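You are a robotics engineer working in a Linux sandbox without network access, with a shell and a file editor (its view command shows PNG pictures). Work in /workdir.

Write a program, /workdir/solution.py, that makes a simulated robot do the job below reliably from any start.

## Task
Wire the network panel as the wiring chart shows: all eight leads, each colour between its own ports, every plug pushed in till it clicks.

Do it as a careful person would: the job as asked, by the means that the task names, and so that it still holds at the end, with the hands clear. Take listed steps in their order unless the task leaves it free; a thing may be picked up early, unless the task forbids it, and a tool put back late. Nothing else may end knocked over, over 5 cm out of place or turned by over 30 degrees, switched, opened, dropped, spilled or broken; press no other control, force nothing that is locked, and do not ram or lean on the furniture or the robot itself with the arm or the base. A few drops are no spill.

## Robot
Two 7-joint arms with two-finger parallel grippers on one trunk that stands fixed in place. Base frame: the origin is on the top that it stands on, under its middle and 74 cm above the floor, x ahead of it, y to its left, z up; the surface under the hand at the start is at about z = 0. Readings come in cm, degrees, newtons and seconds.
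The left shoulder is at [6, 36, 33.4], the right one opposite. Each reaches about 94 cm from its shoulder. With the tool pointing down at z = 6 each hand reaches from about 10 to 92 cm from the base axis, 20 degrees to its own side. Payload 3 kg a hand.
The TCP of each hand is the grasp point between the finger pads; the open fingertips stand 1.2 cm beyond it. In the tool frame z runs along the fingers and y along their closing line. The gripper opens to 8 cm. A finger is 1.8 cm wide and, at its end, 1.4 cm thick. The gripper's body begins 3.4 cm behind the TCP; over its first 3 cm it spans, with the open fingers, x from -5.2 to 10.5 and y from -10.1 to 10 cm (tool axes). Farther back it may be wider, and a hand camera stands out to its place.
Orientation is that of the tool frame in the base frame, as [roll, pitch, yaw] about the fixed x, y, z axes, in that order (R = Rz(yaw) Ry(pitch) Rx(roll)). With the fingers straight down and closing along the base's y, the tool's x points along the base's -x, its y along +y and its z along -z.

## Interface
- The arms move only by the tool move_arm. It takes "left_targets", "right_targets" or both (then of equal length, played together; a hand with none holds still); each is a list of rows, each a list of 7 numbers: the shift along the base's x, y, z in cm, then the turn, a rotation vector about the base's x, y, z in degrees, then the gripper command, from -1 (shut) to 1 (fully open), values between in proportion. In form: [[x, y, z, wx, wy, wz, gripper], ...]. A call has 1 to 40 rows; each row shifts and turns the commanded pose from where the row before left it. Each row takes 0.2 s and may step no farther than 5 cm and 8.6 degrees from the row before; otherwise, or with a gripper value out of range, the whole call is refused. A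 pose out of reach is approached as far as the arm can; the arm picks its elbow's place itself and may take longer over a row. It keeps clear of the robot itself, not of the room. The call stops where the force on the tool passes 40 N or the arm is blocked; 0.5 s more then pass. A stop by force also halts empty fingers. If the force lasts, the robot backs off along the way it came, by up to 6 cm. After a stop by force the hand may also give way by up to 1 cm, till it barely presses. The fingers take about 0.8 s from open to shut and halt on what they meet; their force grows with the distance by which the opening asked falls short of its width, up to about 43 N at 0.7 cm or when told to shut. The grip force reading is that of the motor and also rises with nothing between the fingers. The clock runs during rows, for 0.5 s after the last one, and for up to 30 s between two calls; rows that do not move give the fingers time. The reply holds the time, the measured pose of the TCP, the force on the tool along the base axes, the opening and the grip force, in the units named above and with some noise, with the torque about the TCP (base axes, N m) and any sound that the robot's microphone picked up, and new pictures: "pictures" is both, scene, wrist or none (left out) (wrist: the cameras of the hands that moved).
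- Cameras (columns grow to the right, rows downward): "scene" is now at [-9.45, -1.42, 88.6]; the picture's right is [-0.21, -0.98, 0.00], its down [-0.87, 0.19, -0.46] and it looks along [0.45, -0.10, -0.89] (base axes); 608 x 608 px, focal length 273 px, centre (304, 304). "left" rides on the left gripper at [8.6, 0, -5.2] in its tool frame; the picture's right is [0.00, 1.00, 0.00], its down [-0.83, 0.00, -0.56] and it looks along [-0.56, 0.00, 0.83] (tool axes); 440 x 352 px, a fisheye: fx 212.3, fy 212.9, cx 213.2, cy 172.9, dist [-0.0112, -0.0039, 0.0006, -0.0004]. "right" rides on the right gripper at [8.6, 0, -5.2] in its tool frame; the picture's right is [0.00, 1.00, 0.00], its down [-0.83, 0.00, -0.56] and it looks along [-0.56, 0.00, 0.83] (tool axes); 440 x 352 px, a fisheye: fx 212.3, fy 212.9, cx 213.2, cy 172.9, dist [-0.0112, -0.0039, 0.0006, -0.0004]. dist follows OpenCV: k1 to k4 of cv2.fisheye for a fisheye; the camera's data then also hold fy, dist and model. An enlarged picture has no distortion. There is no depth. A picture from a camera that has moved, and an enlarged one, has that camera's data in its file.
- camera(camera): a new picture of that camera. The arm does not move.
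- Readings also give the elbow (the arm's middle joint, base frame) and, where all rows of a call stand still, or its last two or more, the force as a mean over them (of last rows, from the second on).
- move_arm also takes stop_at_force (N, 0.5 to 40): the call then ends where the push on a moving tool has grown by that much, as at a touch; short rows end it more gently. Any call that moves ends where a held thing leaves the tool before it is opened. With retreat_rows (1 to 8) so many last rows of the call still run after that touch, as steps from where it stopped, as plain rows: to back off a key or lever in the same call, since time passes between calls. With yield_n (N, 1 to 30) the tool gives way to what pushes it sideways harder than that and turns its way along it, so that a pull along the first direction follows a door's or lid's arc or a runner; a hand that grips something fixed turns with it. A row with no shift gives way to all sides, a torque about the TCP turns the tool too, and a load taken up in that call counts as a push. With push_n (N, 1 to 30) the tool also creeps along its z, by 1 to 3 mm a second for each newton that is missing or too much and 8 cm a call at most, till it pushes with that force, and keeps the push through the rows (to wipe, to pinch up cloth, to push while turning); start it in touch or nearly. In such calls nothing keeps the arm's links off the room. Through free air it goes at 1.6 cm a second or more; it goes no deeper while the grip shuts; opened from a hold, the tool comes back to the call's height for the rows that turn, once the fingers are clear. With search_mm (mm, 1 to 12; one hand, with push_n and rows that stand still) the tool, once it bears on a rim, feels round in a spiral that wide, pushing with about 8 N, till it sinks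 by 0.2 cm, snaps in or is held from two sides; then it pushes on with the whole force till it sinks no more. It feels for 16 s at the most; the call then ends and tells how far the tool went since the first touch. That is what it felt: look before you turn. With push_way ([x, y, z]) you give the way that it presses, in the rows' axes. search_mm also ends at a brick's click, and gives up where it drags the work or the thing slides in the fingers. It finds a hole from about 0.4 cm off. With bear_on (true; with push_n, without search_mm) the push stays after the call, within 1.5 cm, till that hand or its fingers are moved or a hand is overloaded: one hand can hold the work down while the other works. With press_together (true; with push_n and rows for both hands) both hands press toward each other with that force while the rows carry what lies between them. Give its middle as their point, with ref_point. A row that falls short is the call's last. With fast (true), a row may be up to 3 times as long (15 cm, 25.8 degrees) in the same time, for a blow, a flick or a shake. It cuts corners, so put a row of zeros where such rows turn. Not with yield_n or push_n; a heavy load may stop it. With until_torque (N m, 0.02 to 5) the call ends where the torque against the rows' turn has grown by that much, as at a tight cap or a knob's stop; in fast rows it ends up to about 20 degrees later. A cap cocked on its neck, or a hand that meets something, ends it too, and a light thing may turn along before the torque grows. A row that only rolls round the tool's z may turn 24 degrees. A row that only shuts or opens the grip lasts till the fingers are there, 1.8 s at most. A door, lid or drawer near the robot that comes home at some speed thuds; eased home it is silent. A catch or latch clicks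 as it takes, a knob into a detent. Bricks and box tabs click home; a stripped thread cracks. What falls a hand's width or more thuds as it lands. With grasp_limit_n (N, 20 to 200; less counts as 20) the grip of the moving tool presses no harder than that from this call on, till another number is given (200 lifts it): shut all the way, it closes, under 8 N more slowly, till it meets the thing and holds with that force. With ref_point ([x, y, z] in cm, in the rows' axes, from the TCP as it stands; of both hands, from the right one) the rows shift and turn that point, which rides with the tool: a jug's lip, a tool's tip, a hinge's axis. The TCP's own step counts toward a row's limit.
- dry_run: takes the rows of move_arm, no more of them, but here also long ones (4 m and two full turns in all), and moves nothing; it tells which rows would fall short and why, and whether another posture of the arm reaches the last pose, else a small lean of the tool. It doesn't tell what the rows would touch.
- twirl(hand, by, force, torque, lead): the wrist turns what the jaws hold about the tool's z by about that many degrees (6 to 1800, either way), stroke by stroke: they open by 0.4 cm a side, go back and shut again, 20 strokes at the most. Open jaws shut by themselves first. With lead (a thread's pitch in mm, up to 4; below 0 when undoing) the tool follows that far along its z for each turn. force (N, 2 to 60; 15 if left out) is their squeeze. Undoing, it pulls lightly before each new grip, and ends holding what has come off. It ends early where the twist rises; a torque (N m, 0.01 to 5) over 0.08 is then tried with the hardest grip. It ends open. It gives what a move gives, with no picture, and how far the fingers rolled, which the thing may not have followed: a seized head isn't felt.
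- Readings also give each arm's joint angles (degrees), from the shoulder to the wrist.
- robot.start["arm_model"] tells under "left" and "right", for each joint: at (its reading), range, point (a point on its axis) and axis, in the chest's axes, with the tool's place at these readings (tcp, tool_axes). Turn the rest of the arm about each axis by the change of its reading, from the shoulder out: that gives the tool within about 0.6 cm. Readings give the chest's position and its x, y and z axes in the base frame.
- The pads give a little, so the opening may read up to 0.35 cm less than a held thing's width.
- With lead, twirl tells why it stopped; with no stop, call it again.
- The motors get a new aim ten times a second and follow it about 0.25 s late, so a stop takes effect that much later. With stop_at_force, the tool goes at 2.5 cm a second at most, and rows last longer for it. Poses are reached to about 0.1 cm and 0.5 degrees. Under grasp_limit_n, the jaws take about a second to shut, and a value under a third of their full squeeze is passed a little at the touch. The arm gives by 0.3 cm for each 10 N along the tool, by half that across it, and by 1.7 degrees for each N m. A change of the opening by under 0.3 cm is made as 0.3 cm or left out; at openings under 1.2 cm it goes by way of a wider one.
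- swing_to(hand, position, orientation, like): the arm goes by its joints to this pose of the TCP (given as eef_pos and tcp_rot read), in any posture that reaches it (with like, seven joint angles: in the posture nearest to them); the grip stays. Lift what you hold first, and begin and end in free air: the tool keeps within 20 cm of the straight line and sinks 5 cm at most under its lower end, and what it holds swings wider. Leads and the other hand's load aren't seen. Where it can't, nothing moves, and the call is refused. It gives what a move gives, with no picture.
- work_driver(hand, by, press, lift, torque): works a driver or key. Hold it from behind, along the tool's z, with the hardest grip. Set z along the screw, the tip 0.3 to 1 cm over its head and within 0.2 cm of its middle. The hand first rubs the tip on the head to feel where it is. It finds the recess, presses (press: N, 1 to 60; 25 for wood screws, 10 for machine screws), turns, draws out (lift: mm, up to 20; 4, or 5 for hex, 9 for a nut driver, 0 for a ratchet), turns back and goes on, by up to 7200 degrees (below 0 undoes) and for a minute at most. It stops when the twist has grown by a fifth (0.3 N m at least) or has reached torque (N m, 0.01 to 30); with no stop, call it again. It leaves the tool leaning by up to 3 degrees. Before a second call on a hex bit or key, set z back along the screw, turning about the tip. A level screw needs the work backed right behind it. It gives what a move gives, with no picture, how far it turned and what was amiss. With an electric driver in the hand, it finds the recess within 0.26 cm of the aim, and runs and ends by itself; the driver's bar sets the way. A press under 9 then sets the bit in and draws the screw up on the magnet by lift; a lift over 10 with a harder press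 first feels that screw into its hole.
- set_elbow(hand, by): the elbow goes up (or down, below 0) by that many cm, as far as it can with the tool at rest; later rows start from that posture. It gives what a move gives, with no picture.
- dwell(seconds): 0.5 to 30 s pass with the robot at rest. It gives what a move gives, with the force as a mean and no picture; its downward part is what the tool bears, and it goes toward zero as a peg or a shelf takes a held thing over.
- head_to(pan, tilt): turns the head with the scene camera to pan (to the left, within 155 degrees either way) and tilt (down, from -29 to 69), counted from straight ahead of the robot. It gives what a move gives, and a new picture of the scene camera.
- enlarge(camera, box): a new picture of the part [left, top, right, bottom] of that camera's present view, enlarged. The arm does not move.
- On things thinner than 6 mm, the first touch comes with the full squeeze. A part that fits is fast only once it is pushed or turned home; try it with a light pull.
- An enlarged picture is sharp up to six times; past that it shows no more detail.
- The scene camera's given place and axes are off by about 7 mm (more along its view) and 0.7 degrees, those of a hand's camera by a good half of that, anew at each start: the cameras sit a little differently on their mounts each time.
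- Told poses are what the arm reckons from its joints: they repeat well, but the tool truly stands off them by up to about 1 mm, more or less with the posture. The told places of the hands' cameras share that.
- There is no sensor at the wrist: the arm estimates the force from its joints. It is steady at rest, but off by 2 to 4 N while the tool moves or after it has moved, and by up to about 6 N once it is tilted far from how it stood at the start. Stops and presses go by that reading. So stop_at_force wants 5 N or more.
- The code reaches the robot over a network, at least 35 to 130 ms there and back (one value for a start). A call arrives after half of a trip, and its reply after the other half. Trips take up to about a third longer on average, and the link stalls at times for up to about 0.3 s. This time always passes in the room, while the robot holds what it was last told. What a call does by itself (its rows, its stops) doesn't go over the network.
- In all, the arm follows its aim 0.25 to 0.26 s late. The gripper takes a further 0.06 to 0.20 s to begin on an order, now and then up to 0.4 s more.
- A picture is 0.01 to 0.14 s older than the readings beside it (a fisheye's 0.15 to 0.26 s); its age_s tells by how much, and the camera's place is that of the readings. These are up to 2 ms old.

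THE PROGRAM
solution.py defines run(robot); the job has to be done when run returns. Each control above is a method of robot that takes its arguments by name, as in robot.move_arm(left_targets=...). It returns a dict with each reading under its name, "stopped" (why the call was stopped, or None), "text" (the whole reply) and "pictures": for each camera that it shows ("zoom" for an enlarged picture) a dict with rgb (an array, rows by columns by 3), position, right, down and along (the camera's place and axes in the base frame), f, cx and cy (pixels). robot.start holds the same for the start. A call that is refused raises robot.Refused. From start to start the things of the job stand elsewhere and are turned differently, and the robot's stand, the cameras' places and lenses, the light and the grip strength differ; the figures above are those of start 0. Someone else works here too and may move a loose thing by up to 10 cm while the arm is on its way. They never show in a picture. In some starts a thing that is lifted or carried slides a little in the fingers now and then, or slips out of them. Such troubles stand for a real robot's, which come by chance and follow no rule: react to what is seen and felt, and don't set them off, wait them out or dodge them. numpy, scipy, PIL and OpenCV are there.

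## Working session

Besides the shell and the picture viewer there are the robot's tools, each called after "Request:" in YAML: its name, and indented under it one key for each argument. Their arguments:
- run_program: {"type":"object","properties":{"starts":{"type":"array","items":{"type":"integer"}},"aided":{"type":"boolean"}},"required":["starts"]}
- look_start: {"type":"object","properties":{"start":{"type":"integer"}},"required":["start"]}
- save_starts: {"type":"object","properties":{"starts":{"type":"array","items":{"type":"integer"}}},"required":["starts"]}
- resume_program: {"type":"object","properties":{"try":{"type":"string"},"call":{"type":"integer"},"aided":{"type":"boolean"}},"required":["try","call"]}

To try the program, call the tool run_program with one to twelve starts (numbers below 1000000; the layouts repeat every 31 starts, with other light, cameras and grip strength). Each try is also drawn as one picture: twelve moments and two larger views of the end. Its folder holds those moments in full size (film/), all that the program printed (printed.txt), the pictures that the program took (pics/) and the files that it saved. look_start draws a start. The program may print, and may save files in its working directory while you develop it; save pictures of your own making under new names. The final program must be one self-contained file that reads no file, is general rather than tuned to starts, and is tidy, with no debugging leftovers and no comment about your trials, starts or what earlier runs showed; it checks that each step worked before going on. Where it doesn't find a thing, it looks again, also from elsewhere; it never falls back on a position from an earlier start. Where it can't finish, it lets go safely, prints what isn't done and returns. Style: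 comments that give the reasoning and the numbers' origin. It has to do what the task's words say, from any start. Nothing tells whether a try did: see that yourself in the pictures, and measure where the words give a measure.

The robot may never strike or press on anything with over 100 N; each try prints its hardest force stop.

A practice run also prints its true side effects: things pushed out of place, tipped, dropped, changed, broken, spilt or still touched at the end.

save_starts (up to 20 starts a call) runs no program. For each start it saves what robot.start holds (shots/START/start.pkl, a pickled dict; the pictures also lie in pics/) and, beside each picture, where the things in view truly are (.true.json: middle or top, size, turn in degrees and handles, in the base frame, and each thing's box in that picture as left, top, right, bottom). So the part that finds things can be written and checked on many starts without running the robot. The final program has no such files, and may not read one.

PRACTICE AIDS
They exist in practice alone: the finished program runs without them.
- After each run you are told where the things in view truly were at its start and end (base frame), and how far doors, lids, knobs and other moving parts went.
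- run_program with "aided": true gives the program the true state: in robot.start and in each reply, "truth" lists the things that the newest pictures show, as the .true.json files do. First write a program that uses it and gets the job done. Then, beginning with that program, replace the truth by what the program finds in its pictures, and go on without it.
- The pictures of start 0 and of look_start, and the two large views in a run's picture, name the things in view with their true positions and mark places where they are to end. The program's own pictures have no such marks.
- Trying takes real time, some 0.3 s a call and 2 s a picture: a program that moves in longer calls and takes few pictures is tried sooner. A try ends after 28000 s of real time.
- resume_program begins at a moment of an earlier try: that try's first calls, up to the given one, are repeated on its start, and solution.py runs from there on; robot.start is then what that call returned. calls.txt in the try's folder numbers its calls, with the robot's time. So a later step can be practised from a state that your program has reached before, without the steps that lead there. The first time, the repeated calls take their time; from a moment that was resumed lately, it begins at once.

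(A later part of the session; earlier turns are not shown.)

Request:
run_program:
  starts: [7,13]

```text
start 7: the program ran to its end; ended at 558 s after 276 calls; force stops 8, the hardest at 46 N; side effects: np blue lead a is still touched; picture: runs/018_start7/film.png
truly, at the start (base frame, cm): yellow network lead middle [39.2, 11.6, 0.2]; yellow network plug middle [26.8, 11.8, 0.7], turned -91.0 degrees; yellow network plug middle [51.6, 11.4, 0.7], turned -91.0 degrees; white usb lead middle [30.5, 16.3, 0.2]; white usb plug middle [18.4, 15.2, 0.5], turned -84.0 degrees; white usb plug middle [42.6, 17.5, 0.5], turned -84.0 degrees; black power lead middle [31.7, 22.2, 0.2]; black power plug middle [19.4, 22.8, 0.6], turned -93.0 degrees; black power plug middle [43.8, 21.4, 0.6], turned -93.0 degrees; black power lead middle [38.8, 26.8, 0.2]; black power plug middle [26.6, 28.2, 0.6], turned -97.0 degrees; black power plug middle [50.9, 25.3, 0.6], turned -97.0 degrees; blue network lead middle [34.8, -38.3, 0.2]; blue network plug middle [22.4, -38.7, 0.7], turned -88.0 degrees; blue network plug middle [47.1, -37.8, 0.7], turned -88.0 degrees; green network lead middle [46.8, -39.5, 0.2]
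truly, at the end (base frame, cm): yellow network lead middle [35.3, -3.5, 9.5]; yellow network plug middle [31.7, -10.6, 4.5], turned 96.0 degrees; yellow network plug middle [41.3, 3.7, 4.5], turned -83.0 degrees; white usb lead middle [29.1, -2.5, 10.9]; white usb plug middle [31.3, -7.3, 4.7], turned 96.0 degrees; white usb plug middle [30.4, 0.7, 4.7], turned -83.0 degrees; black power lead middle [31.7, 22.2, 0.2]; black power plug middle [19.4, 22.8, 0.6], turned -93.0 degrees; black power plug middle [43.8, 21.4, 0.6], turned -93.0 degrees; black power lead middle [38.8, 26.8, 0.2]; black power plug middle [26.6, 28.2, 0.6], turned -97.0 degrees; black power plug middle [50.9, 25.3, 0.6], turned -97.0 degrees; blue network lead middle [46.1, 17.4, 25.6]; blue network plug middle [45.5, 17.3, 12.9], turned 90.0 degrees; green network lead middle [31.9, -26.4, 10.8]; green network plug middle [34.1, -30.6, 4.5], turned 96.0 degrees
 the force on the tool passed its limit at 40 N (the readings are from after the 
[506s c260] short right [46.4  8.3 31.5] [-1.6 -5.5 -2.5] [ -1.   0. -13.] [33.6, 1.4, 10.5, 124.1, 4.3, 52.0, -53.3]
blue lead: stopped in row 3 (left hand): the force on the tool passed its limit at 40 N (the readings are from after the stop); the commanded pose is now the measured one
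[514s c262] STOP stopped in row 15 (left hand): the force on the tool passed its limit at 44 N (the readings are from after the
[514s c262] short right [46.4  8.3 31.5] [-0.2 -5.3 -0.1] [ 2. -0. -1.] [35.5, 1.5, 7.2, 120.4, 6.6, 54.9, -67.7]
blue lead: stopped in row 15 (left hand): the force on the tool passed its limit at 44 N (the readings are from after the stop) (hand on the other arm); the commanded pose is now the measured one
[522s c264] short left [49.5 15.9 34. ] [ 0.4  1.3 -0.2] [-3.  0. -0.] [30.6, -19.2, -6.5, 142.5, -8.3, 42.5, -150.4]
[522s c264] short right [44.   0.9 28. ] [ 0.2 -0.2  0. ] [-1.  0. -0.] [32.6, -0.9, 10.5, 128.4, 4.3, 50.1, -49.4]
blue lead: a hand fell short of its aim
[531s c267] short right [46.4  8.3 31.5] [-1.2 -5.1 -2.2] [ -0.   0. -12.] [35.3, 2.0, 8.8, 122.9, 4.7, 52.2, -55.1]
blue lead: a hand fell short of its aim
[539s c269] short right [46.4  8.3 31.5] [-0.1 -5.1  0. ] [ 3. -1. -2.] [37.7, 1.1, 5.1, 121.0, 7.2, 53.5, -67.6]
blue lead: a hand fell short of its aim
[543s c270] short right [ 42. -52.  32.] [-0.4  0.9 -0.1] [-4.  2.  0.] [9.3, -31.1, -28.4, 147.6, -21.0, 62.7, -95.9]
[544s c271] swing right
[547s c272] STOP stopped in row 15 (left hand): the force on the tool passed its limit at 45 N (the readings are from after the
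[547s c272] short right [46.4  8.3 31.5] [-0.1 -5.2  0.1] [ 2. -0. -1.] [33.9, 1.4, 8.8, 120.3, 6.7, 54.9, -67.6]
blue lead: stopped in row 15 (left hand): the force on the tool passed its limit at 45 N (the readings are from after the stop) (hand on the other arm); the commanded pose is now the measured one
[554s c274] short left [49.5 15.9 34. ] [ 0.4  1.4 -0.3] [-3.  1. -0.] [30.8, -19.1, -6.9, 142.5, -7.4, 42.3, -150.9]
[554s c274] short right [44.   0.9 28. ] [ 0.  -0.1  0. ] [-1.  0.  0.] [31.5, -0.8, 11.8, 128.1, 4.4, 50.4, -49.4]
blue lead: a hand fell short of its aim
the blue lead could not be plugged in
not plugged in: MODEM POWER, SUPPLY A, SUPPLY B, SUPPLY C, SUPPLY D, DOORBELL POWER, DOORBELL LAN, ROUTER POWER, ROUTER LAN 1, LOCK HUB POWER
[558s c275] wall 1087 {'move_arm': 949, 'enlarge': 80, 'swing_to': 36}

start 13: the program ran to its end; ended at 525 s after 283 calls; force stops 3, the hardest at 40 N; side effects: np green lead a is still touched; picture: runs/018_start13/film.png
truly, at the start (base frame, cm): yellow network lead middle [33.2, 10.6, 0.2]; yellow network plug middle [20.8, 11.0, 0.7], turned -92.0 degrees; yellow network plug middle [45.6, 10.2, 0.7], turned -92.0 degrees; white usb lead middle [33.0, 16.1, 0.2]; white usb plug middle [20.8, 16.1, 0.5], turned -90.0 degrees; white usb plug middle [45.2, 16.1, 0.5], turned -90.0 degrees; black power lead middle [32.9, 25.5, 0.2]; black power plug middle [21.8, 30.7, 0.6], turned -115.0 degrees; black power plug middle [43.9, 20.1, 0.6], turned -116.0 degrees; black power lead middle [42.3, 18.2, 0.2]; black power plug middle [30.9, 23.0, 0.6], turned -106.0 degrees; black power plug middle [53.9, 14.6, 0.6], turned -112.0 degrees; blue network lead middle [34.5, -37.7,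 0.2]; blue network plug middle [22.2, -38.3, 0.7], turned -87.0 degrees; blue network plug middle [46.9, -37.1, 0.7], turned -87.0 degrees; green network lead middle [36.7, -44.8, 0.3]
truly, at the end (base frame, cm): yellow network lead middle [33.2, 10.6, 0.2]; yellow network plug middle [20.8, 11.0, 0.7], turned -92.0 degrees; yellow network plug middle [45.6, 10.2, 0.7], turned -92.0 degrees; white usb lead middle [17.2, -2.3, 10.4]; white usb plug middle [20.2, -6.4, 4.8], turned 95.0 degrees; white usb plug middle [19.5, 1.5, 4.7], turned -85.0 degrees; black power lead middle [32.9, 25.5, 0.2]; black power plug middle [21.8, 30.7, 0.6], turned -115.0 degrees; black power plug middle [43.9, 20.1, 0.6], turned -116.0 degrees; black power lead middle [42.3, 18.2, 0.2]; black power plug middle [30.9, 23.0, 0.6], turned -106.0 degrees; black power plug middle [53.9, 14.6, 0.6], turned -112.0 degrees; blue network lead middle [34.5, -37.7, 0.2]; blue network plug middle [22.2, -38.3, 0.7], turned -87.0 degrees; blue network plug middle [46.9, -37.1, 0.7], turned -87.0 degrees; green network lead middle [41.6, 18.0, 28.6]
ang right [ 1.7  0.5 14.2] ax[ 6. 18.] hd-30 side 1 [0.5, 0.53, 0.5, 0.53, 0.49]
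[408s c224] short right [42.8  9.2 31.5] [-0.9 -2.9 -1.4] [ 1. -0. -7.] [-10.2, 2.1, 59.3, 122.8, 2.9, 52.5, -53.7]
green lead: a hand fell short of its aim
[414s c226] swing right
[422s c231]  hang right [ 1.7  0.7 14.1] ax[ 5. 18.] hd-30 side -1 [0.48, 0.57, 0.49, 0.58, 0.49]
[425s c233] short right [42.8  9.2 31.5] [-0.9 -2.9 -1.3] [ 0.  0. -7.] [-9.9, 2.5, 58.9, 122.4, 2.6, 53.0, -53.6]
green lead: a hand fell short of its aim
[431s c235] swing right
[439s c240]  hang right [ 1.6  0.5 14.3] ax[ 4. 16.] hd-29 side -1 [0.42, 0.45, 0.44, 0.46, 0.45]
[443s c242] short right [42.8  9.2 31.5] [-0.9 -3.1 -1.4] [ 0.  0. -7.] [-9.7, 1.9, 58.6, 123.0, 3.2, 52.6, -53.7]
green lead: a hand fell short of its aim
[448s c244] swing right
[456s c249]  hang right [ 1.6  0.5 14.2] ax[ 5. 18.] hd-30 side -1 [0.49, 0.55, 0.48, 0.55, 0.49]
[460s c251] short right [42.8  9.2 31.5] [-0.8 -2.9 -1.3] [ 0.  0. -7.] [-9.7, 2.6, 58.8, 122.3, 2.4, 53.0, -53.4]
green lead: a hand fell short of its aim
[466s c253] swing right
[474s c258]  hang right [ 1.5  0.6 14. ] ax[ 6. 17.] hd-31 side 1 [0.47, 0.55, 0.46, 0.53, 0.47]
[477s c260] short right [42.8  9.2 31.5] [-0.8 -2.8 -1.2] [ 1.  0. -7.] [-7.5, 2.4, 56.5, 122.3, 3.1, 52.8, -54.2]
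green lead: a hand fell short of its aim
[483s c262] swing right
[491s c267]  hang right [ 1.6  0.8 14.1] ax[ 5. 18.] hd-29 side 1 [0.51, 0.59, 0.51, 0.59, 0.51]
[494s c269] short right [42.8  9.2 31.5] [-0.8 -2.9 -1.3] [ 1. -0. -7.] [-8.1, 2.2, 57.0, 122.6, 3.2, 52.6, -54.1]
green lead: a hand fell short of its aim
[500s c271] swing right
[508s c276]  hang right [ 1.6  0.8 14.1] ax[ 5. 18.] hd-29 side 1 [0.52, 0.6, 0.51, 0.59, 0.51]
[512s c278] short right [42.8  9.2 31.5] [-0.7 -2.6 -1.2] [ 1. -0. -6.] [-8.4, 2.9, 57.5, 122.1, 2.7, 52.6, -54.2]
green lead: a hand fell short of its aim
[518s c280] swing right
[521s c281] short left [40.4 22.2 34. ] [-0.4  0.3 -0.1] [-0. -0.  0.] [24.6, -28.7, 3.0, 145.6, -12.5, 70.2, -57.7]
[521s c281] short right [40.4  1.7 28. ] [-0.1  0.   0.1] [0. 0. 0.] [31.4, -4.7, 15.3, 132.9, 6.3, 48.1, -47.5]
green lead: a hand fell short of its aim
the green lead could not be plugged in
not plugged in: MODEM LAN, MODEM POWER, SUPPLY A, SUPPLY B, SUPPLY C, SUPPLY D, DOORBELL POWER, DOORBELL LAN, ROUTER WAN, ROUTER POWER, ROUTER LAN 1, ROUTER LAN 2, LOCK HUB POWER, LOCK HUB LAN
[525s c282] wall 1116 {'move_arm': 923, 'enlarge': 97, 'swing_to': 74}
```

```bash
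cd /workdir; for d in $(ls -d runs/* | tail -2); do echo "#### $d"; cut -c1-210 $d/printed.txt | head -150; done
```

```text
#### runs/018_start13
[25s c14] swing left
[25s c14] calib left True [ 0.68  0.2   0.66 -0.41  0.01  0.51] [ 20.72 -13.25   3.31] [1.07 1.05 0.9 ] [8.5, -30.4, -30.4, 146.7, -17.2, 61.3, -99.9]
[37s c21] short right [ 26.2 -13.9  20.8] [ 0.7 -0.4 -0.3] [-0.  2.  0.] [-1.2, -98.8, 82.3, 173.9, 83.4, 79.8, -181.1]
[38s c23] short right [32.  -4.3 14.4] [-2.3 -4.5  2.7] [  1. -15.   0.] [-26.1, -77.1, 81.9, 155.7, 77.0, 81.0, -187.9]
[46s c26] swing right
[46s c26] calib right True [ 0.6   0.42 -0.1   0.3  -0.08  0.16] [ 20.65 -13.16   3.41] [1.1  1.06 0.87] [2.9, -29.0, -25.2, 146.8, -13.8, 60.5, -102.7]
[46s c26] chart [22.6 -2.5 -3.3] 5.2 0.1 21.4 stage [40.4 16.7  0. ]
[50s c27] far [ 0.  13.9 41.7] clock: 50.2
left_eef_pos: [42.02, 65.86, 73.74]
left_tcp_rot: [180.0, -0.1, 90.0]
left_ft_force: [-0.5, 0.7, 1.0]
left_wrist_torque: [-0.04, -0.25, -0.03]
left_opening: 8.0
left_grip_force: 0.0
left_joint angles: [-16.4, 20.7, -50.4, 26.6, 23.5, 137.2, -137.1]
left_elbow: [19.69, 46.6, 61.09]
left h
[53s c28] back [-0.   1.9  5.8]
[55s c29] == THERMOSTAT USB left usb 5
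[55s c29] == ROUTER USB right usb 5
[55s c32] no reach {'left': [21.0, 15.0, 2.0]}
[66s c38]  gripped right usb [20.8 16.2  1.6] moved [-0.2  0.8  0.1] 1.48 [0.91, 0.77, 0.57]
[76s c44]  hang left [-0.6  0.9 13.3] ax[ 0. -2.] hd89 side 1 [0.68, 0.4, 0.36, 0.29, 0.35]
[80s c47]   before: moved [-0.22 -0.03  0.01] 0.15
[93s c56]  hang right [ 0.2  0.4 12.6] ax[3. 4.] hd-96 side 1 [0.69, 0.37, 0.41, 0.36, 0.43]
[96s c59]   before: moved [ 0.45 -0.18  0.43] 0.14
[100s c62] no reach {'left': [20.0, 2.0, 10.0], 'right': [21.0, -13.0, 13.0]}
[107s c65]   grip left a32.9 tcp[ 0.39  0.   -2.34] [0.36, 0.08, 0.37]
[111s c67]    press 20  off [-0.06  0.06] depth -0.14 [-0.2 -0.4 -0.1] 
[118s c68]    press 20 search off [ 0.4  -0.03] depth 0.76 [-1.   0.6  0.3] SNAP
[127s c71] swing left
[130s c73]   grip right a33.2 tcp[ 0.33  0.   -2.38] [0.47, 0.23, 0.48]
[134s c75]    press 20  off [0.09 0.07] depth 0.62 [-0.2  0.3 -0.2] SNAP
[143s c78] swing right
[143s c79] == ROUTER LAN 2 left lan 5
[143s c79] == LOCK HUB LAN right lan 5
[153s c87]  gripped right lan [ 48.6 -48.3   1.6] moved [-1.1  1.3  0. ] 1.42 [0.95, 0.53]
[163s c93]  hang left [ 0.7 -1.4 10.8] ax[8. 3.] hd73 side 1 [0.35, 0.29, 0.34, 0.26, 0.33]
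[167s c96]   before: moved [-0.13  0.03  0.  ] 0.06
[181s c105]  hang right [ 2.1  0.7 14.2] ax[ 5. 18.] hd-29 side -1 [0.48, 0.54, 0.49, 0.54, 0.46]
[184s c107] short right [42.8  9.2 31.5] [-0.9 -3.1 -1.3] [ 0.  0. -7.] [-7.4, 1.9, 56.2, 122.8, 3.2, 52.8, -53.8]
green lead: a hand fell short of its aim
[190s c109] swing right
[198s c114]  hang right [ 1.8  0.7 14.3] ax[ 5. 17.] hd-30 side 1 [0.47, 0.56, 0.48, 0.55, 0.49]
[202s c116] short right [42.8  9.2 31.5] [-0.8 -2.8 -1.3] [ 1. -0. -7.] [-7.2, 2.3, 56.2, 122.4, 3.1, 52.6, -54.1]
green lead: a hand fell short of its aim
[208s c118] swing right
[216s c123]  hang right [ 1.8  0.8 14.2] ax[ 5. 18.] hd-30 side 1 [0.51, 0.58, 0.51, 0.58, 0.36]
[219s c125] STOP stopped in row 3 (right hand): the force on the tool passed its limit at 40 N (the readings are from after the
[219s c125] short right [42.8  9.2 31.5] [-1.1 -3.2 -1.4] [ 0.  0. -8.] [-8.4, 1.7, 57.3, 123.0, 3.4, 53.0, -53.4]
green lead: stopped in row 3 (right hand): the force on the tool passed its limit at 40 N (the readings are from after the stop); the commanded pose is now the measured one
[225s c127] swing right
[233s c132]  hang right [ 1.8  0.8 14.2] ax[ 6. 17.] hd-30 side 1 [0.49, 0.54, 0.49, 0.53, 0.48]
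[237s c134] short right [42.8  9.2 31.5] [-0.8 -2.7 -1.2] [ 1. -0. -6.] [-7.1, 2.6, 56.2, 122.3, 2.7, 52.6, -54.1]
green lead: a hand fell short of its aim
[242s c136] swing right
[250s c141]  hang right [ 1.7  0.8 14.2] ax[ 6. 18.] hd-31 side 1 [0.5, 0.58, 0.51, 0.57, 0.5]
[254s c143] short right [42.8  9.2 31.5] [-0.7 -2.7 -1.2] [ 1.  0. -7.] [-7.7, 2.8, 56.7, 122.0, 2.7, 52.8, -54.1]
green lead: a hand fell short of its aim
[260s c145] swing right
[267s c150]  hang right [ 1.7  0.7 14.2] ax[ 5. 18.] hd-29 side 1 [0.4, 0.55, 0.46, 0.55, 0.47]
[271s c152] short right [42.8  9.2 31.5] [-1.  -3.2 -1.5] [ 0.  0. -8.] [-8.2, 1.9, 57.0, 123.0, 3.3, 52.9, -53.6]
green lead: a hand fell short of its aim
[277s c154] swing right
[284s c159]  hang right [ 1.7  0.8 14.1] ax[ 5. 18.] hd-29 side 1 [0.49, 0.61, 0.49, 0.6, 0.49]
[288s c161] short right [42.8  9.2 31.5] [-0.9 -3.1 -1.4] [ 1.  0. -7.] [-8.4, 1.9, 57.2, 122.9, 3.5, 52.8, -53.9]
green lead: a hand fell short of its aim
[294s c163] swing right
[301s c168]  hang right [ 1.7  0.6 14.3] ax[ 5. 18.] hd-31 side -1 [0.5, 0.56, 0.5, 0.56, 0.49]
[305s c170] short right [42.8  9.2 31.5] [-0.8 -2.8 -1.2] [ 1. -0. -7.] [-8.5, 2.3, 57.5, 122.6, 3.1, 52.3, -54.1]
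green lead: a hand fell short of its aim
[311s c172] swing right
[319s c177]  hang right [ 1.8  0.7 14.1] ax[ 5. 18.] hd-30 side -1 [0.5, 0.6, 0.5, 0.6, 0.34]
[322s c179] short right [42.8  9.2 31.5] [-0.8 -3.  -1.4] [ 0.  0. -7.] [-8.1, 2.3, 57.0, 122.6, 2.9, 52.8, -53.4]
green lead: a hand fell short of its aim
[328s c181] swing right
[336s c186]  hang right [ 1.7  0.8 14.1] ax[ 6. 18.] hd-29 side 1 [0.52, 0.64, 0.52, 0.63, 0.53]
[339s c188] short right [42.8  9.2 31.5] [-0.9 -3.1 -1.4] [ 0.  0. -7.] [-7.7, 2.1, 56.6, 122.8, 3.2, 52.9, -53.8]
green lead: a hand fell short of its aim
[345s c190] swing right
[353s c195]  hang right [ 1.7  0.5 14.2] ax[ 5. 18.] hd-29 side 1 [0.51, 0.58, 0.5, 0.58, 0.5]
[356s c197] short right [42.8  9.2 31.5] [-0.9 -3.  -1.4] [ 1. -0. -7.] [-8.5, 1.9, 57.4, 122.9, 3.3, 52.5, -54.0]
green lead: a hand fell short of its aim
[362s c199] swing right
[370s c204]  hang right [ 1.6  0.5 14.3] ax[ 5. 17.] hd-30 side -1 [0.43, 0.49, 0.46, 0.49, 0.44]
[374s c206] STOP stopped in row 3 (left hand): the force on the tool passed its limit at 40 N (the readings are from after the 
[374s c206] short right [42.8  9.2 31.5] [-1.  -3.4 -1.4] [-0.  0. -8.] [-8.2, 1.3, 56.8, 123.2, 3.5, 53.0, -53.3]
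green lead: stopped in row 3 (left hand): the force on the tool passed its limit at 40 N (the readings are from after the stop) (hand on the other arm); the commanded pose is now the measured one
[379s c208] swing right
[387s c213]  hang right [ 1.6  0.6 14.2] ax[ 5. 18.] hd-30 side -1 [0.47, 0.53, 0.47, 0.53, 0.47]
[391s c215] STOP stopped in row 3 (left hand): the force on the tool passed its limit at 40 N (the readings are from after the 
[391s c215] short right [42.8  9.2 31.5] [-1.  -3.2 -1.4] [ 0.  0. -8.] [-10.1, 1.8, 58.9, 123.0, 3.4, 53.1, -53.4]
green lead: stopped in row 3 (left hand): the force on the tool passed its limit at 40 N (the readings are from after the stop) (hand on the other arm); the commanded pose is now the measured one
[397s c217] swing right
[404s c222]  hang right [ 1.7  0.5 14.2] ax[ 6. 18.] hd-30 side 1 [0.5, 0.53, 0.5, 0.53, 0.49]
[408s c224] short right [42.8  9.2 31.5] [-0.9 -2.9 -1.4] [ 1. -0. -7.] [-10.2, 2.1, 59.3, 122.8, 2.9, 52.5, -53.7]
green lead: a hand fell short of its aim
[414s c226] swing right
[422s c231]  hang right [ 1.7  0.7 14.1] ax[ 5. 18.] hd-30 side -1 [0.48, 0.57, 0.49, 0.58, 0.49]
[425s c233] short right [42.8  9.2 31.5] [-0.9 -2.9 -1.3] [ 0.  0. -7.] [-9.9, 2.5, 58.9, 122.4, 2.6, 53.0, -53.6]
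green lead: a hand fell short of its aim
[431s c235] swing right
[439s c240]  hang right [ 1.6  0.5 14.3] ax[ 4. 16.] hd-29 side -1 [0.42, 0.45, 0.44, 0.46, 0.45]
[443s c242] short right [42.8  9.2 31.5] [-0.9 -3.1 -1.4] [ 0.  0. -7.] [-9.7, 1.9, 58.6, 123.0, 3.2, 52.6, -53.7]
green lead: a hand fell short of its aim
[448s c244] swing right
[456s c249]  hang right [ 1.6  0.5 14.2] ax[ 5. 18.] hd-30 side -1 [0.49, 0.55, 0.48, 0.55, 0.49]
[460s c251] short right [42.8  9.2 31.5] [-0.8 -2.9 -1.3] [ 0.  0. -7.] [-9.7, 2.6, 58.8, 122.3, 2.4, 53.0, -53.4]
green lead: a hand fell short of its aim
[466s c253] swing right
[474s c258]  hang right [ 1.5  0.6 14. ] ax[ 6. 17.] hd-31 side 1 [0.47, 0.55, 0.46, 0.53, 0.47]
[477s c260] short right [42.8  9.2 31.5] [-0.8 -2.8 -1.2] [ 1.  0. -7.] [-7.5, 2.4, 56.5, 122.3, 3.1, 52.8, -54.2]
green lead: a hand fell short of its aim
[483s c262] swing right
[491s c267]  hang right [ 1.6  0.8 14.1] ax[ 5. 18.] hd-29 side 1 [0.51, 0.59, 0.51, 0.59, 0.51]
[494s c269] short right [42.8  9.2 31.5] [-0.8 -2.9 -1.3] [ 1. -0. -7.] [-8.1, 2.2, 57.0, 122.6, 3.2, 52.6, -54.1]
green lead: a hand fell short of its aim
[500s c271] swing right
[508s c276]  hang right [ 1.6  0.8 14.1] ax[ 5. 18.] hd-29 side 1 [0.52, 0.6, 0.51, 0.59, 0.51]
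[512s c278] short right [42.8  9.2 31.5] [-0.7 -2.6 -1.2] [ 1. -0. -6.] [-8.4, 2.9, 57.5, 122.1, 2.7, 52.6, -54.2]
green lead: a hand fell short of its aim
[518s c280] swing right
[521s c281] short left [40.4 22.2 34. ] [-0.4  0.3 -0.1] [-0. -0.  0.] [24.6, -28.7, 3.0, 145.6, -12.5, 70.2, -57.7]
[521s c281] short right [40.4  1.7 28. ] [-0.1  0.   0.1] [0. 0. 0.] [31.4, -4.7, 15.3, 132.9, 6.3, 48.1, -47.5]
green lead: a hand fell short of its aim
the green lead could not be plugged in
not plugged in: MODEM LAN, MODEM POWER, SUPPLY A, SUPPLY B, SUPPLY C, SUPPLY D, DOORBELL POWER, DOORBELL LAN, ROUTER WAN, ROUTER POWER, ROUTER LAN 1, ROUTER LAN 2, LOCK HUB POWER, LOCK HUB LAN
[525s c282] wall 1116 {'move_arm': 923, 'enlarge': 97, 'swing_to': 74}
#### runs/018_start7
[24s c14] swing left
[24s c14] calib left True [-0.27 -0.07  1.27 -0.33 -0.1  -0.34] [ 32.07 -14.08   3.52] [1.01 1.03 0.96] [1.0, -28.8, -23.5, 147.1, -12.9, 60.0, -103.4]
[42s c25] calib right True [-0.02  0.1   0.32 -0.05 -0.43 -0.38] [ 32.12 -14.01   3.39] [1.03 1.04 0.94] [-7.6, -27.3, -15.5, 146.8, -8.3, 60.1, -107.0]
[42s c25] chart [22.1 -1.9 -3.5] 6.8 -0.6 21.3 stage [44.  15.9  0. ]
[47s c26] far [ 0.  14.  41.7] clock: 46.7
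left_eef_pos: [41.99, 65.97, 73.76]
left_tcp_rot: [180.0, -0.1, 90.0]
left_ft_force: [0.3, -0.7, -1.5]
left_wrist_torque: [0.05, 0.15, 0.08]
left_opening: 8.0
left_grip_force: 0.1
left_joint angles: [-19.3, 19.2, -41.7, 27.4, 18.4, 136.4, -135.8]
left_elbow: [19.5, 46.49, 61.21]
left han
[50s c27] back [-0.1  1.9  5.7]
[51s c28] == THERMOSTAT USB left usb 7
[51s c28] == ROUTER USB right usb 7
[61s c36]  gripped left usb [42.9 17.5  1.7] moved [-0.6  0.6 -0.1] 1.48 [0.97, 0.59, 0.4]
[70s c42]  hang right [-0.7 -2.3 14.8] ax[-2. -2.] hd-97 side 1 [0.33, 0.3, 0.28, 0.28, 0.29]
[74s c45]   before: moved [-0.15  0.41  0.38] 0.24
white lead: the fingers closed to 0.0 cm
[90s c53]  hang right [-0.  -0.4 13.1] ax[-2.  2.] hd-95 side 1 [0.89, 0.46, 0.49, 0.41, 0.48]
[94s c56]   before: moved [0.13 0.31 0.13] 0.64
[106s c65]  hang left [-0.5 -0.7 12.7] ax[-4. -3.] hd82 side 1 [0.61, 0.37, 0.41, 0.37, 0.33]
[110s c68]   before: moved [ 0.26 -0.49  0.3 ] 0.3
[119s c73]   grip left a32.9 tcp[ 0.25  0.   -2.46] [0.44, 0.13, 0.44]
[123s c75]    press 20  off [ 0.1  -0.04] depth 0.96 [-0.1 -0.3 -0.4] SNAP
[130s c77] short left [42. 52. 32.] [-0.2  0.1 -0.5] [ 0. -0. -0.] [28.0, -39.2, -47.8, 146.2, -31.1, 65.9, -88.9]
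[132s c78] swing left
[135s c80]   grip right a33.3 tcp[ 0.24  0.   -2.31] [0.46, 0.13, 0.46]
[139s c82]    press 20  off [-0.05  0.03] depth -0.09 [ 0.2 -0.8  0.1] 
[143s c83]    press 20 search off [ 0.16 -0.02] depth 0.77 [1.1 0.6 0.4] SNAP
[150s c86] == ROUTER LAN 2 left lan 7
[150s c86] == LOCK HUB LAN right lan 7
[160s c94]  gripped right lan [ 35.  -41.3   1.6] moved [-1.   0.6 -0.1] 1.4 [0.93, 0.55, 0.48]
[170s c100]  hang left [ 1.   2.5 13.7] ax[-1.  4.] hd178 side 1 [0.36, 0.28, 0.26, 0.23, 0.39]
[175s c102] short left [41.6 23.5 31.5] [ 0.2  0.9 -0.4] [-2.  1.  1.] [15.4, -30.7, 0.1, 152.9, 7.9, 55.2, -59.9]
green lead: a hand fell short of its aim
[178s c103] short left [42. 52. 32.] [-0.  -0.3  0.2] [ 2. -1. -3.] [2.2, -30.1, -23.9, 148.1, -15.4, 59.1, -103.6]
[178s c104] swing left
[185s c109]  hang left [-0.   0.  13.2] ax[-1. -2.] hd92 side -1 [0.69, 0.33, 0.34, 0.26, 0.38]
[189s c112]   before: moved [-0.15 -0.37  0.02] 0.91
[199s c118] short right [46.4  8.3 31.5] [-1.1 -2.5 -4.4] [ 4.  1. -8.] [-94.2, -7.5, 138.5, 122.2, 16.9, 47.9, -66.4]
green lead: a hand fell short of its aim
[210s c120] swing right
[217s c124]  hang right [-0.3  0.5 13. ] ax[-1.  6.] hd-83 side -1 [0.6, 0.6, 0.33, 0.27, 0.28]
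[221s c127]   before: moved [ 0.06 -0.55  0.11] 0.88
[230s c132]   grip right a32.7 tcp[ 0.37  0.   -2.23] [0.66, 0.27, 0.66]
[234s c134]    press 20  off [-0.11 -0.07] depth 1.29 [-0.4 -0.4 -0.2] SNAP
[242s c136] short right [ 42. -52.  32.] [-0.1 -0.1 -0.5] [-0.  0. -0.] [56.5, -73.0, -62.5, 142.2, -58.3, 92.4, -66.4]
[244s c137] swing right
[247s c139]   grip left a32.7 tcp[ 0.31  0.   -2.24] [0.68, 0.3, 0.69]
[250s c141]    press 20  off [0.17 0.08] depth 0.05 [-0.6 -0.  -0.2] 
[254s c142]    press 20 search off [-0.05 -0.08] depth 1.31 [ 0.6  0.7 -0.1] SNAP
[263s c145] swing left
[263s c146] == MODEM LAN left lan 7
[263s c146] == ROUTER WAN right lan 7
[273s c154]  gripped left lan [51.  11.4  1.7] moved [-0.5  0.7 -0. ] 1.4 [0.93, 0.58]
[282s c160]  hang right [-0.5 -1.5 14. ] ax[-1.  2.] hd-5 side -1 [0.38, 0.28, 0.33, 0.56, 0.56]
[287s c162] short right [46.4  8.3 31.5] [-0.7 -3.1 -1.5] [ 3.  0. -9.] [30.2, 3.5, 14.5, 120.9, 7.1, 50.5, -58.9]
yellow lead: a hand fell short of its aim
[288s c163] short right [ 42. -52.  32.] [ 3.7 57.2 -2. ] [ 8. -0.  9.] [30.2, 3.5, 14.5, 120.9, 7.2, 50.5, -58.9]
[290s c164] swing right
[297s c169]  hang right [-0.  0. 13.] ax[-1.  3.] hd-94 side 1 [0.68, 0.23, 0.31, 0.34, 0.32]
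[301s c172]   before: moved [ 0.02  0.19 -0.03] 0.87
[314s c181]  hang left [-0.6 -0.5 12.9] ax[-3. -3.] hd87 side 1 [0.57, 0.36, 0.36, 0.3, 0.26]
[318s c184]   before: moved [ 0.17  0.19 -0.11] 0.12
[327s c189]   grip right a32.7 tcp[ 0.36  0.   -2.21] [0.67, 0.28, 0.68]
[331s c191]    press 20  off [ 0.06 -0.04] depth 1.3 [ 0.  -0.1  0.2] SNAP
[341s c195]   grip left a32.8 tcp[ 0.4   0.   -2.43] [0.64, 0.27, 0.64]
[344s c197]    press 20  off [-0.03 -0.08] depth 0.96 [-0.3 -0.6 -0.1] 
[346s c198]    press 28  off [-0.05 -0.07] depth 1.36 [-0.2 -0.6 -0.1] SNAP
[354s c200] short left [42. 52. 32.] [-0.1 -0.  -0.9] [ 0.  0. -0.] [33.9, -43.1, -52.5, 145.9, -36.0, 68.4, -84.7]
[357s c201] swing left
[357s c202] == ROUTER LAN 1 left lan 7
[357s c202] == DOORBELL LAN right lan across -83
[366s c210]  gripped right lan [ 46.6 -37.9   1.4] moved [-1.4  0.5 -0.3] 1.4 [0.86, 0.54]
[376s c216]  hang left [ 0.1 -1.  14.4] ax[  3. -12.] hd100 side -1 [0.34, 0.3, 0.26, 0.2, 0.29]
[380s c219]   before: moved [ 0.1  -0.41  0.11] 0.08
[393s c226] short right [46.4  8.3 31.5] [-1.6 -4.8 -2.6] [  1.  -0. -11.] [18.1, 1.9, 26.4, 124.3, 5.1, 50.0, -55.3]
blue lead: a hand fell short of its aim
[400s c228] short right [46.4  8.3 31.5] [-0.1 -5.2  0.1] [ 2. -1. -2.] [19.0, 1.1, 23.8, 120.9, 6.1, 53.9, -67.0]
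blue lead: a hand fell short of its aim
[404s c229] short right [ 42. -52.  32.] [-0.4  0.8  0. ] [-3.  2.  0.] [-7.8, -27.9, -12.9, 147.7, -11.2, 60.7, -104.1]
[406s c230] swing right
[409s c231] STOP stopped in row 15 (left hand): the force on the tool passed its limit at 45 N (the readings are from after the
[409s c231] short right [46.4  8.3 31.5] [-0.2 -5.3  0.1] [ 2. -0. -2.] [33.7, 1.3, 9.0, 120.4, 6.4, 55.0, -67.0]
blue lead: stopped in row 15 (left hand): the force on the tool passed its limit at 45 N (the readings are from after the stop) (hand on the other arm); the commanded pose is now the measured one
[416s c233] short left [49.5 15.9 34. ] [ 0.5  1.4 -0.3] [-3.  1. -0.] [30.5, -18.9, -6.7, 142.3, -7.7, 42.4, -150.7]
[416s c233] short right [44.   0.9 28. ] [ 0.  -0.1  0.1] [-1.  0. -0.] [31.5, -0.9, 11.8, 128.3, 4.0, 50.2, -49.0]
blue lead: a hand fell short of its aim
[425s c236] short right [46.4  8.3 31.5] [-1.3 -5.2 -2.4] [ -0.   0. -12.] [33.4, 1.9, 10.6, 123.3, 4.7, 51.9, -55.0]
blue lead: a hand fell short of its aim
[434s c238] STOP stopped in row 15 (left hand): the force on the tool passed its limit at 46 N (the readings are from after the
[434s c238] short right [46.4  8.3 31.5] [-0.2 -5.3  0.3] [ 1. -0. -2.] [36.5, 1.3, 6.3, 120.0, 6.0, 55.8, -66.6]
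blue lead: stopped in row 15 (left hand): the force on the tool passed its limit at 46 N (the readings are from after the stop) (hand on the other arm); the commanded pose is now the measured one
[442s c240] short left [49.5 15.9 34. ] [ 0.4  1.3 -0.3] [-3.  1.  0.] [30.6, -19.1, -6.7, 142.6, -7.6, 42.1, -150.6]
[442s c240] short right [44.   0.9 28. ] [-0.1 -0.3  0.1] [-1.  0. -0.] [33.5, -1.3, 9.7, 128.7, 4.3, 50.1, -49.2]
blue lead: a hand fell short of its aim
[451s c243] STOP stopped in row 3 (left hand): the force on the tool passed its limit at 40 N (the readings are from after the 
[451s c243] short right [46.4  8.3 31.5] [-1.7 -5.5 -2.3] [ -1.   0. -13.] [36.4, 1.4, 7.8, 123.6, 4.3, 52.7, -53.2]
blue lead: stopped in row 3 (left hand): the force on the tool passed its limit at 40 N (the readings are from after the stop) (hand on the other arm); the commanded pose is now the measured one
[460s c245] STOP stopped in row 15 (left hand): the force on the tool passed its limit at 45 N (the readings are from after the
[460s c245] short right [46.4  8.3 31.5] [-0.1 -5.2  0.2] [ 2. -0. -2.] [37.4, 1.4, 5.2, 120.1, 6.8, 55.2, -67.5]
blue lead: stopped in row 15 (left hand): the force on the tool passed its limit at 45 N (the readings are from after the stop) (hand on the other arm); the commanded pose is now the measured one
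[467s c247] short left [49.5 15.9 34. ] [ 0.4  1.4 -0.3] [-3.  1. -0.] [30.7, -19.2, -6.9, 142.6, -7.4, 42.2, -150.9]
[467s c247] short right [44.   0.9 28. ] [-0.  -0.1 -0. ] [-1.  0. -0.] [34.1, -1.0, 9.2, 128.6, 4.3, 49.9, -49.0]
blue lead: a hand fell short of its aim
[475s c250] short right [46.4  8.3 31.5] [-1.5 -5.2 -2.4] [ -0.   0. -12.] [37.0, 1.7, 7.1, 123.6, 4.9, 52.0, -54.6]
blue lead: a hand fell short of its aim
[482s c252] short right [46.4  8.3 31.5] [-0.5 -4.6  0.1] [ 2. -1. -1.] [39.9, 1.3, 3.7, 120.6, 6.1, 53.8, -66.8]
blue lead: a hand fell short of its aim
[486s c253] short right [ 42. -52.  32.] [ 0.   0.3 -0. ] [-3.  2. -0.] [11.0, -30.3, -31.0, 146.2, -20.6, 63.1, -96.1]
[488s c254] swing right
[491s c255] STOP stopped in row 15 (left hand): the force on the tool passed its limit at 44 N (the readings are from after the
[491s c255] short right [46.4  8.3 31.5] [-0.1 -5.2  0. ] [ 2. -0. -2.] [33.9, 1.5, 8.8, 120.4, 7.1, 54.5, -67.4]
blue lead: stopped in row 15 (left hand): the force on the tool passed its limit at 44 N (the readings are from after the stop) (hand on the other arm); the commanded pose is now the measured one
[498s c257] short left [49.5 15.9 34. ] [ 0.4  1.3 -0.2] [-3.  1. -0.] [30.7, -19.1, -6.7, 142.4, -7.7, 42.5, -150.8]
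[498s c257] short right [44.   0.9 28. ] [-0.  -0.2  0. ] [-1.  0. -0.] [31.5, -1.2, 11.7, 128.7, 4.4, 49.8, -49.2]
blue lead: a hand fell short of its aim
[506s c260] STOP stopped in row 3 (left hand): the force on the tool passed its limit at 40 N (the readings are from after the 
[506s c260] short right [46.4  8.3 31.5] [-1.6 -5.5 -2.5] [ -1.   0. -13.] [33.6, 1.4, 10.5, 124.1, 4.3, 52.0, -53.3]
blue lead: stopped in row 3 (left hand): the force on the tool passed its limit at 40 N (the readings are from after the stop); the commanded pose is now the measured one
[514s c262] STOP stopped in row 15 (left hand): the force on the tool passed its limit at 44 N (the readings are from after the
[514s c262] short right [46.4  8.3 31.5] [-0.2 -5.3 -0.1] [ 2. -0. -1.] [35.5, 1.5, 7.2, 120.4, 6.6, 54.9, -67.7]
blue lead: stopped in row 15 (left hand): the force on the tool passed its limit at 44 N (the readings are from after the stop) (hand on the other arm); the commanded pose is now the measured one
[522s c264] short left [49.5 15.9 34. ] [ 0.4  1.3 -0.2] [-3.  0. -0.] [30.6, -19.2, -6.5, 142.5, -8.3, 42.5, -150.4]
[522s c264] short right [44.   0.9 28. ] [ 0.2 -0.2  0. ] [-1.  0. -0.] [32.6, -0.9, 10.5, 128.4, 4.3, 50.1, -49.4]
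blue lead: a hand fell short of its aim
[531s c267] short right [46.4  8.3 31.5] [-1.2 -5.1 -2.2] [ -0.   0. -12.] [35.3, 2.0, 8.8, 122.9, 4.7, 52.2, -55.1]
blue lead: a hand fell short of its aim
[539s c269] short right [46.4  8.3 31.5] [-0.1 -5.1  0. ] [ 3. -1. -2.] [37.7, 1.1, 5.1, 121.0, 7.2, 53.5, -67.6]
blue lead: a hand fell short of its aim
[543s c270] short right [ 42. -52.  32.] [-0.4  0.9 -0.1] [-4.  2.  0.] [9.3, -31.1, -28.4, 147.6, -21.0, 62.7, -95.9]
[544s c271] swing right
[547s c272] STOP stopped in row 15 (left hand): the force on the tool passed its limit at 45 N (the readings are from after the
[547s c272] short right [46.4  8.3 31.5] [-0.1 -5.2  0.1] [ 2. -0. -1.] [33.9, 1.4, 8.8, 120.3, 6.7, 54.9, -67.6]
blue lead: stopped in row 15 (left hand): the force on the tool passed its limit at 45 N (the readings are from after the stop) (hand on the other arm); the commanded pose is now the measured one
[554s c274] short left [49.5 15.9 34. ] [ 0.4  1.4 -0.3] [-3.  1. -0.] [30.8, -19.1, -6.9, 142.5, -7.4, 42.3, -150.9]
[554s c274] short right [44.   0.9 28. ] [ 0.  -0.1  0. ] [-1.  0.  0.] [31.5, -0.8, 11.8, 128.1, 4.4, 50.4, -49.4]
blue lead: a hand fell short of its aim
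the blue lead could not be plugged in
not plugged in: MODEM POWER, SUPPLY A, SUPPLY B, SUPPLY C, SUPPLY D, DOORBELL POWER, DOORBELL LAN, ROUTER POWER, ROUTER LAN 1, LOCK HUB POWER
[558s c275] wall 1087 {'move_arm': 949, 'enlarge': 80, 'swing_to': 36}
```

```bash
cd /workdir && ls && ls src tmp | head -100 && cat mk && wc -l src/*.py
```

```text
mk
pics
runs
shots
solution.py
src
start0
tmp
src:
a_base.py
b_panel.py
c_plug.py
d_table.py
e_job.py
x0.py
x1.py
x2.py
x3.py
x4.py
x5.py
x9.py

tmp:
a.png
b.png
ba.py
ba0.pkl
base.py
dev.py
e012.pkl
geo.py
lib.py
m.py
m0.png
m1.png
mont.py
panels.npy
pf.py
pl.py
t1.py
t10.py
t2.py
t3.py
t4.py
t5.py
t6.py
t7.py
t8.py
t9.py
tile.py
#!/bin/sh
cd /workdir
if [ "$1" = final ]; then cat src/[a-w]_*.py > solution.py; else cat src/[a-w]_*.py src/x9.py $@ > solution.py; fi
python -m pyflakes solution.py 2>/dev/null; python -c "import ast;ast.parse(open('solution.py').read())"
  236 src/a_base.py
  118 src/b_panel.py
  175 src/c_plug.py
   60 src/d_table.py
  478 src/e_job.py
   36 src/x0.py
   58 src/x1.py
   85 src/x2.py
   22 src/x3.py
   22 src/x4.py
    7 src/x5.py
   95 src/x9.py
 1392 total
```

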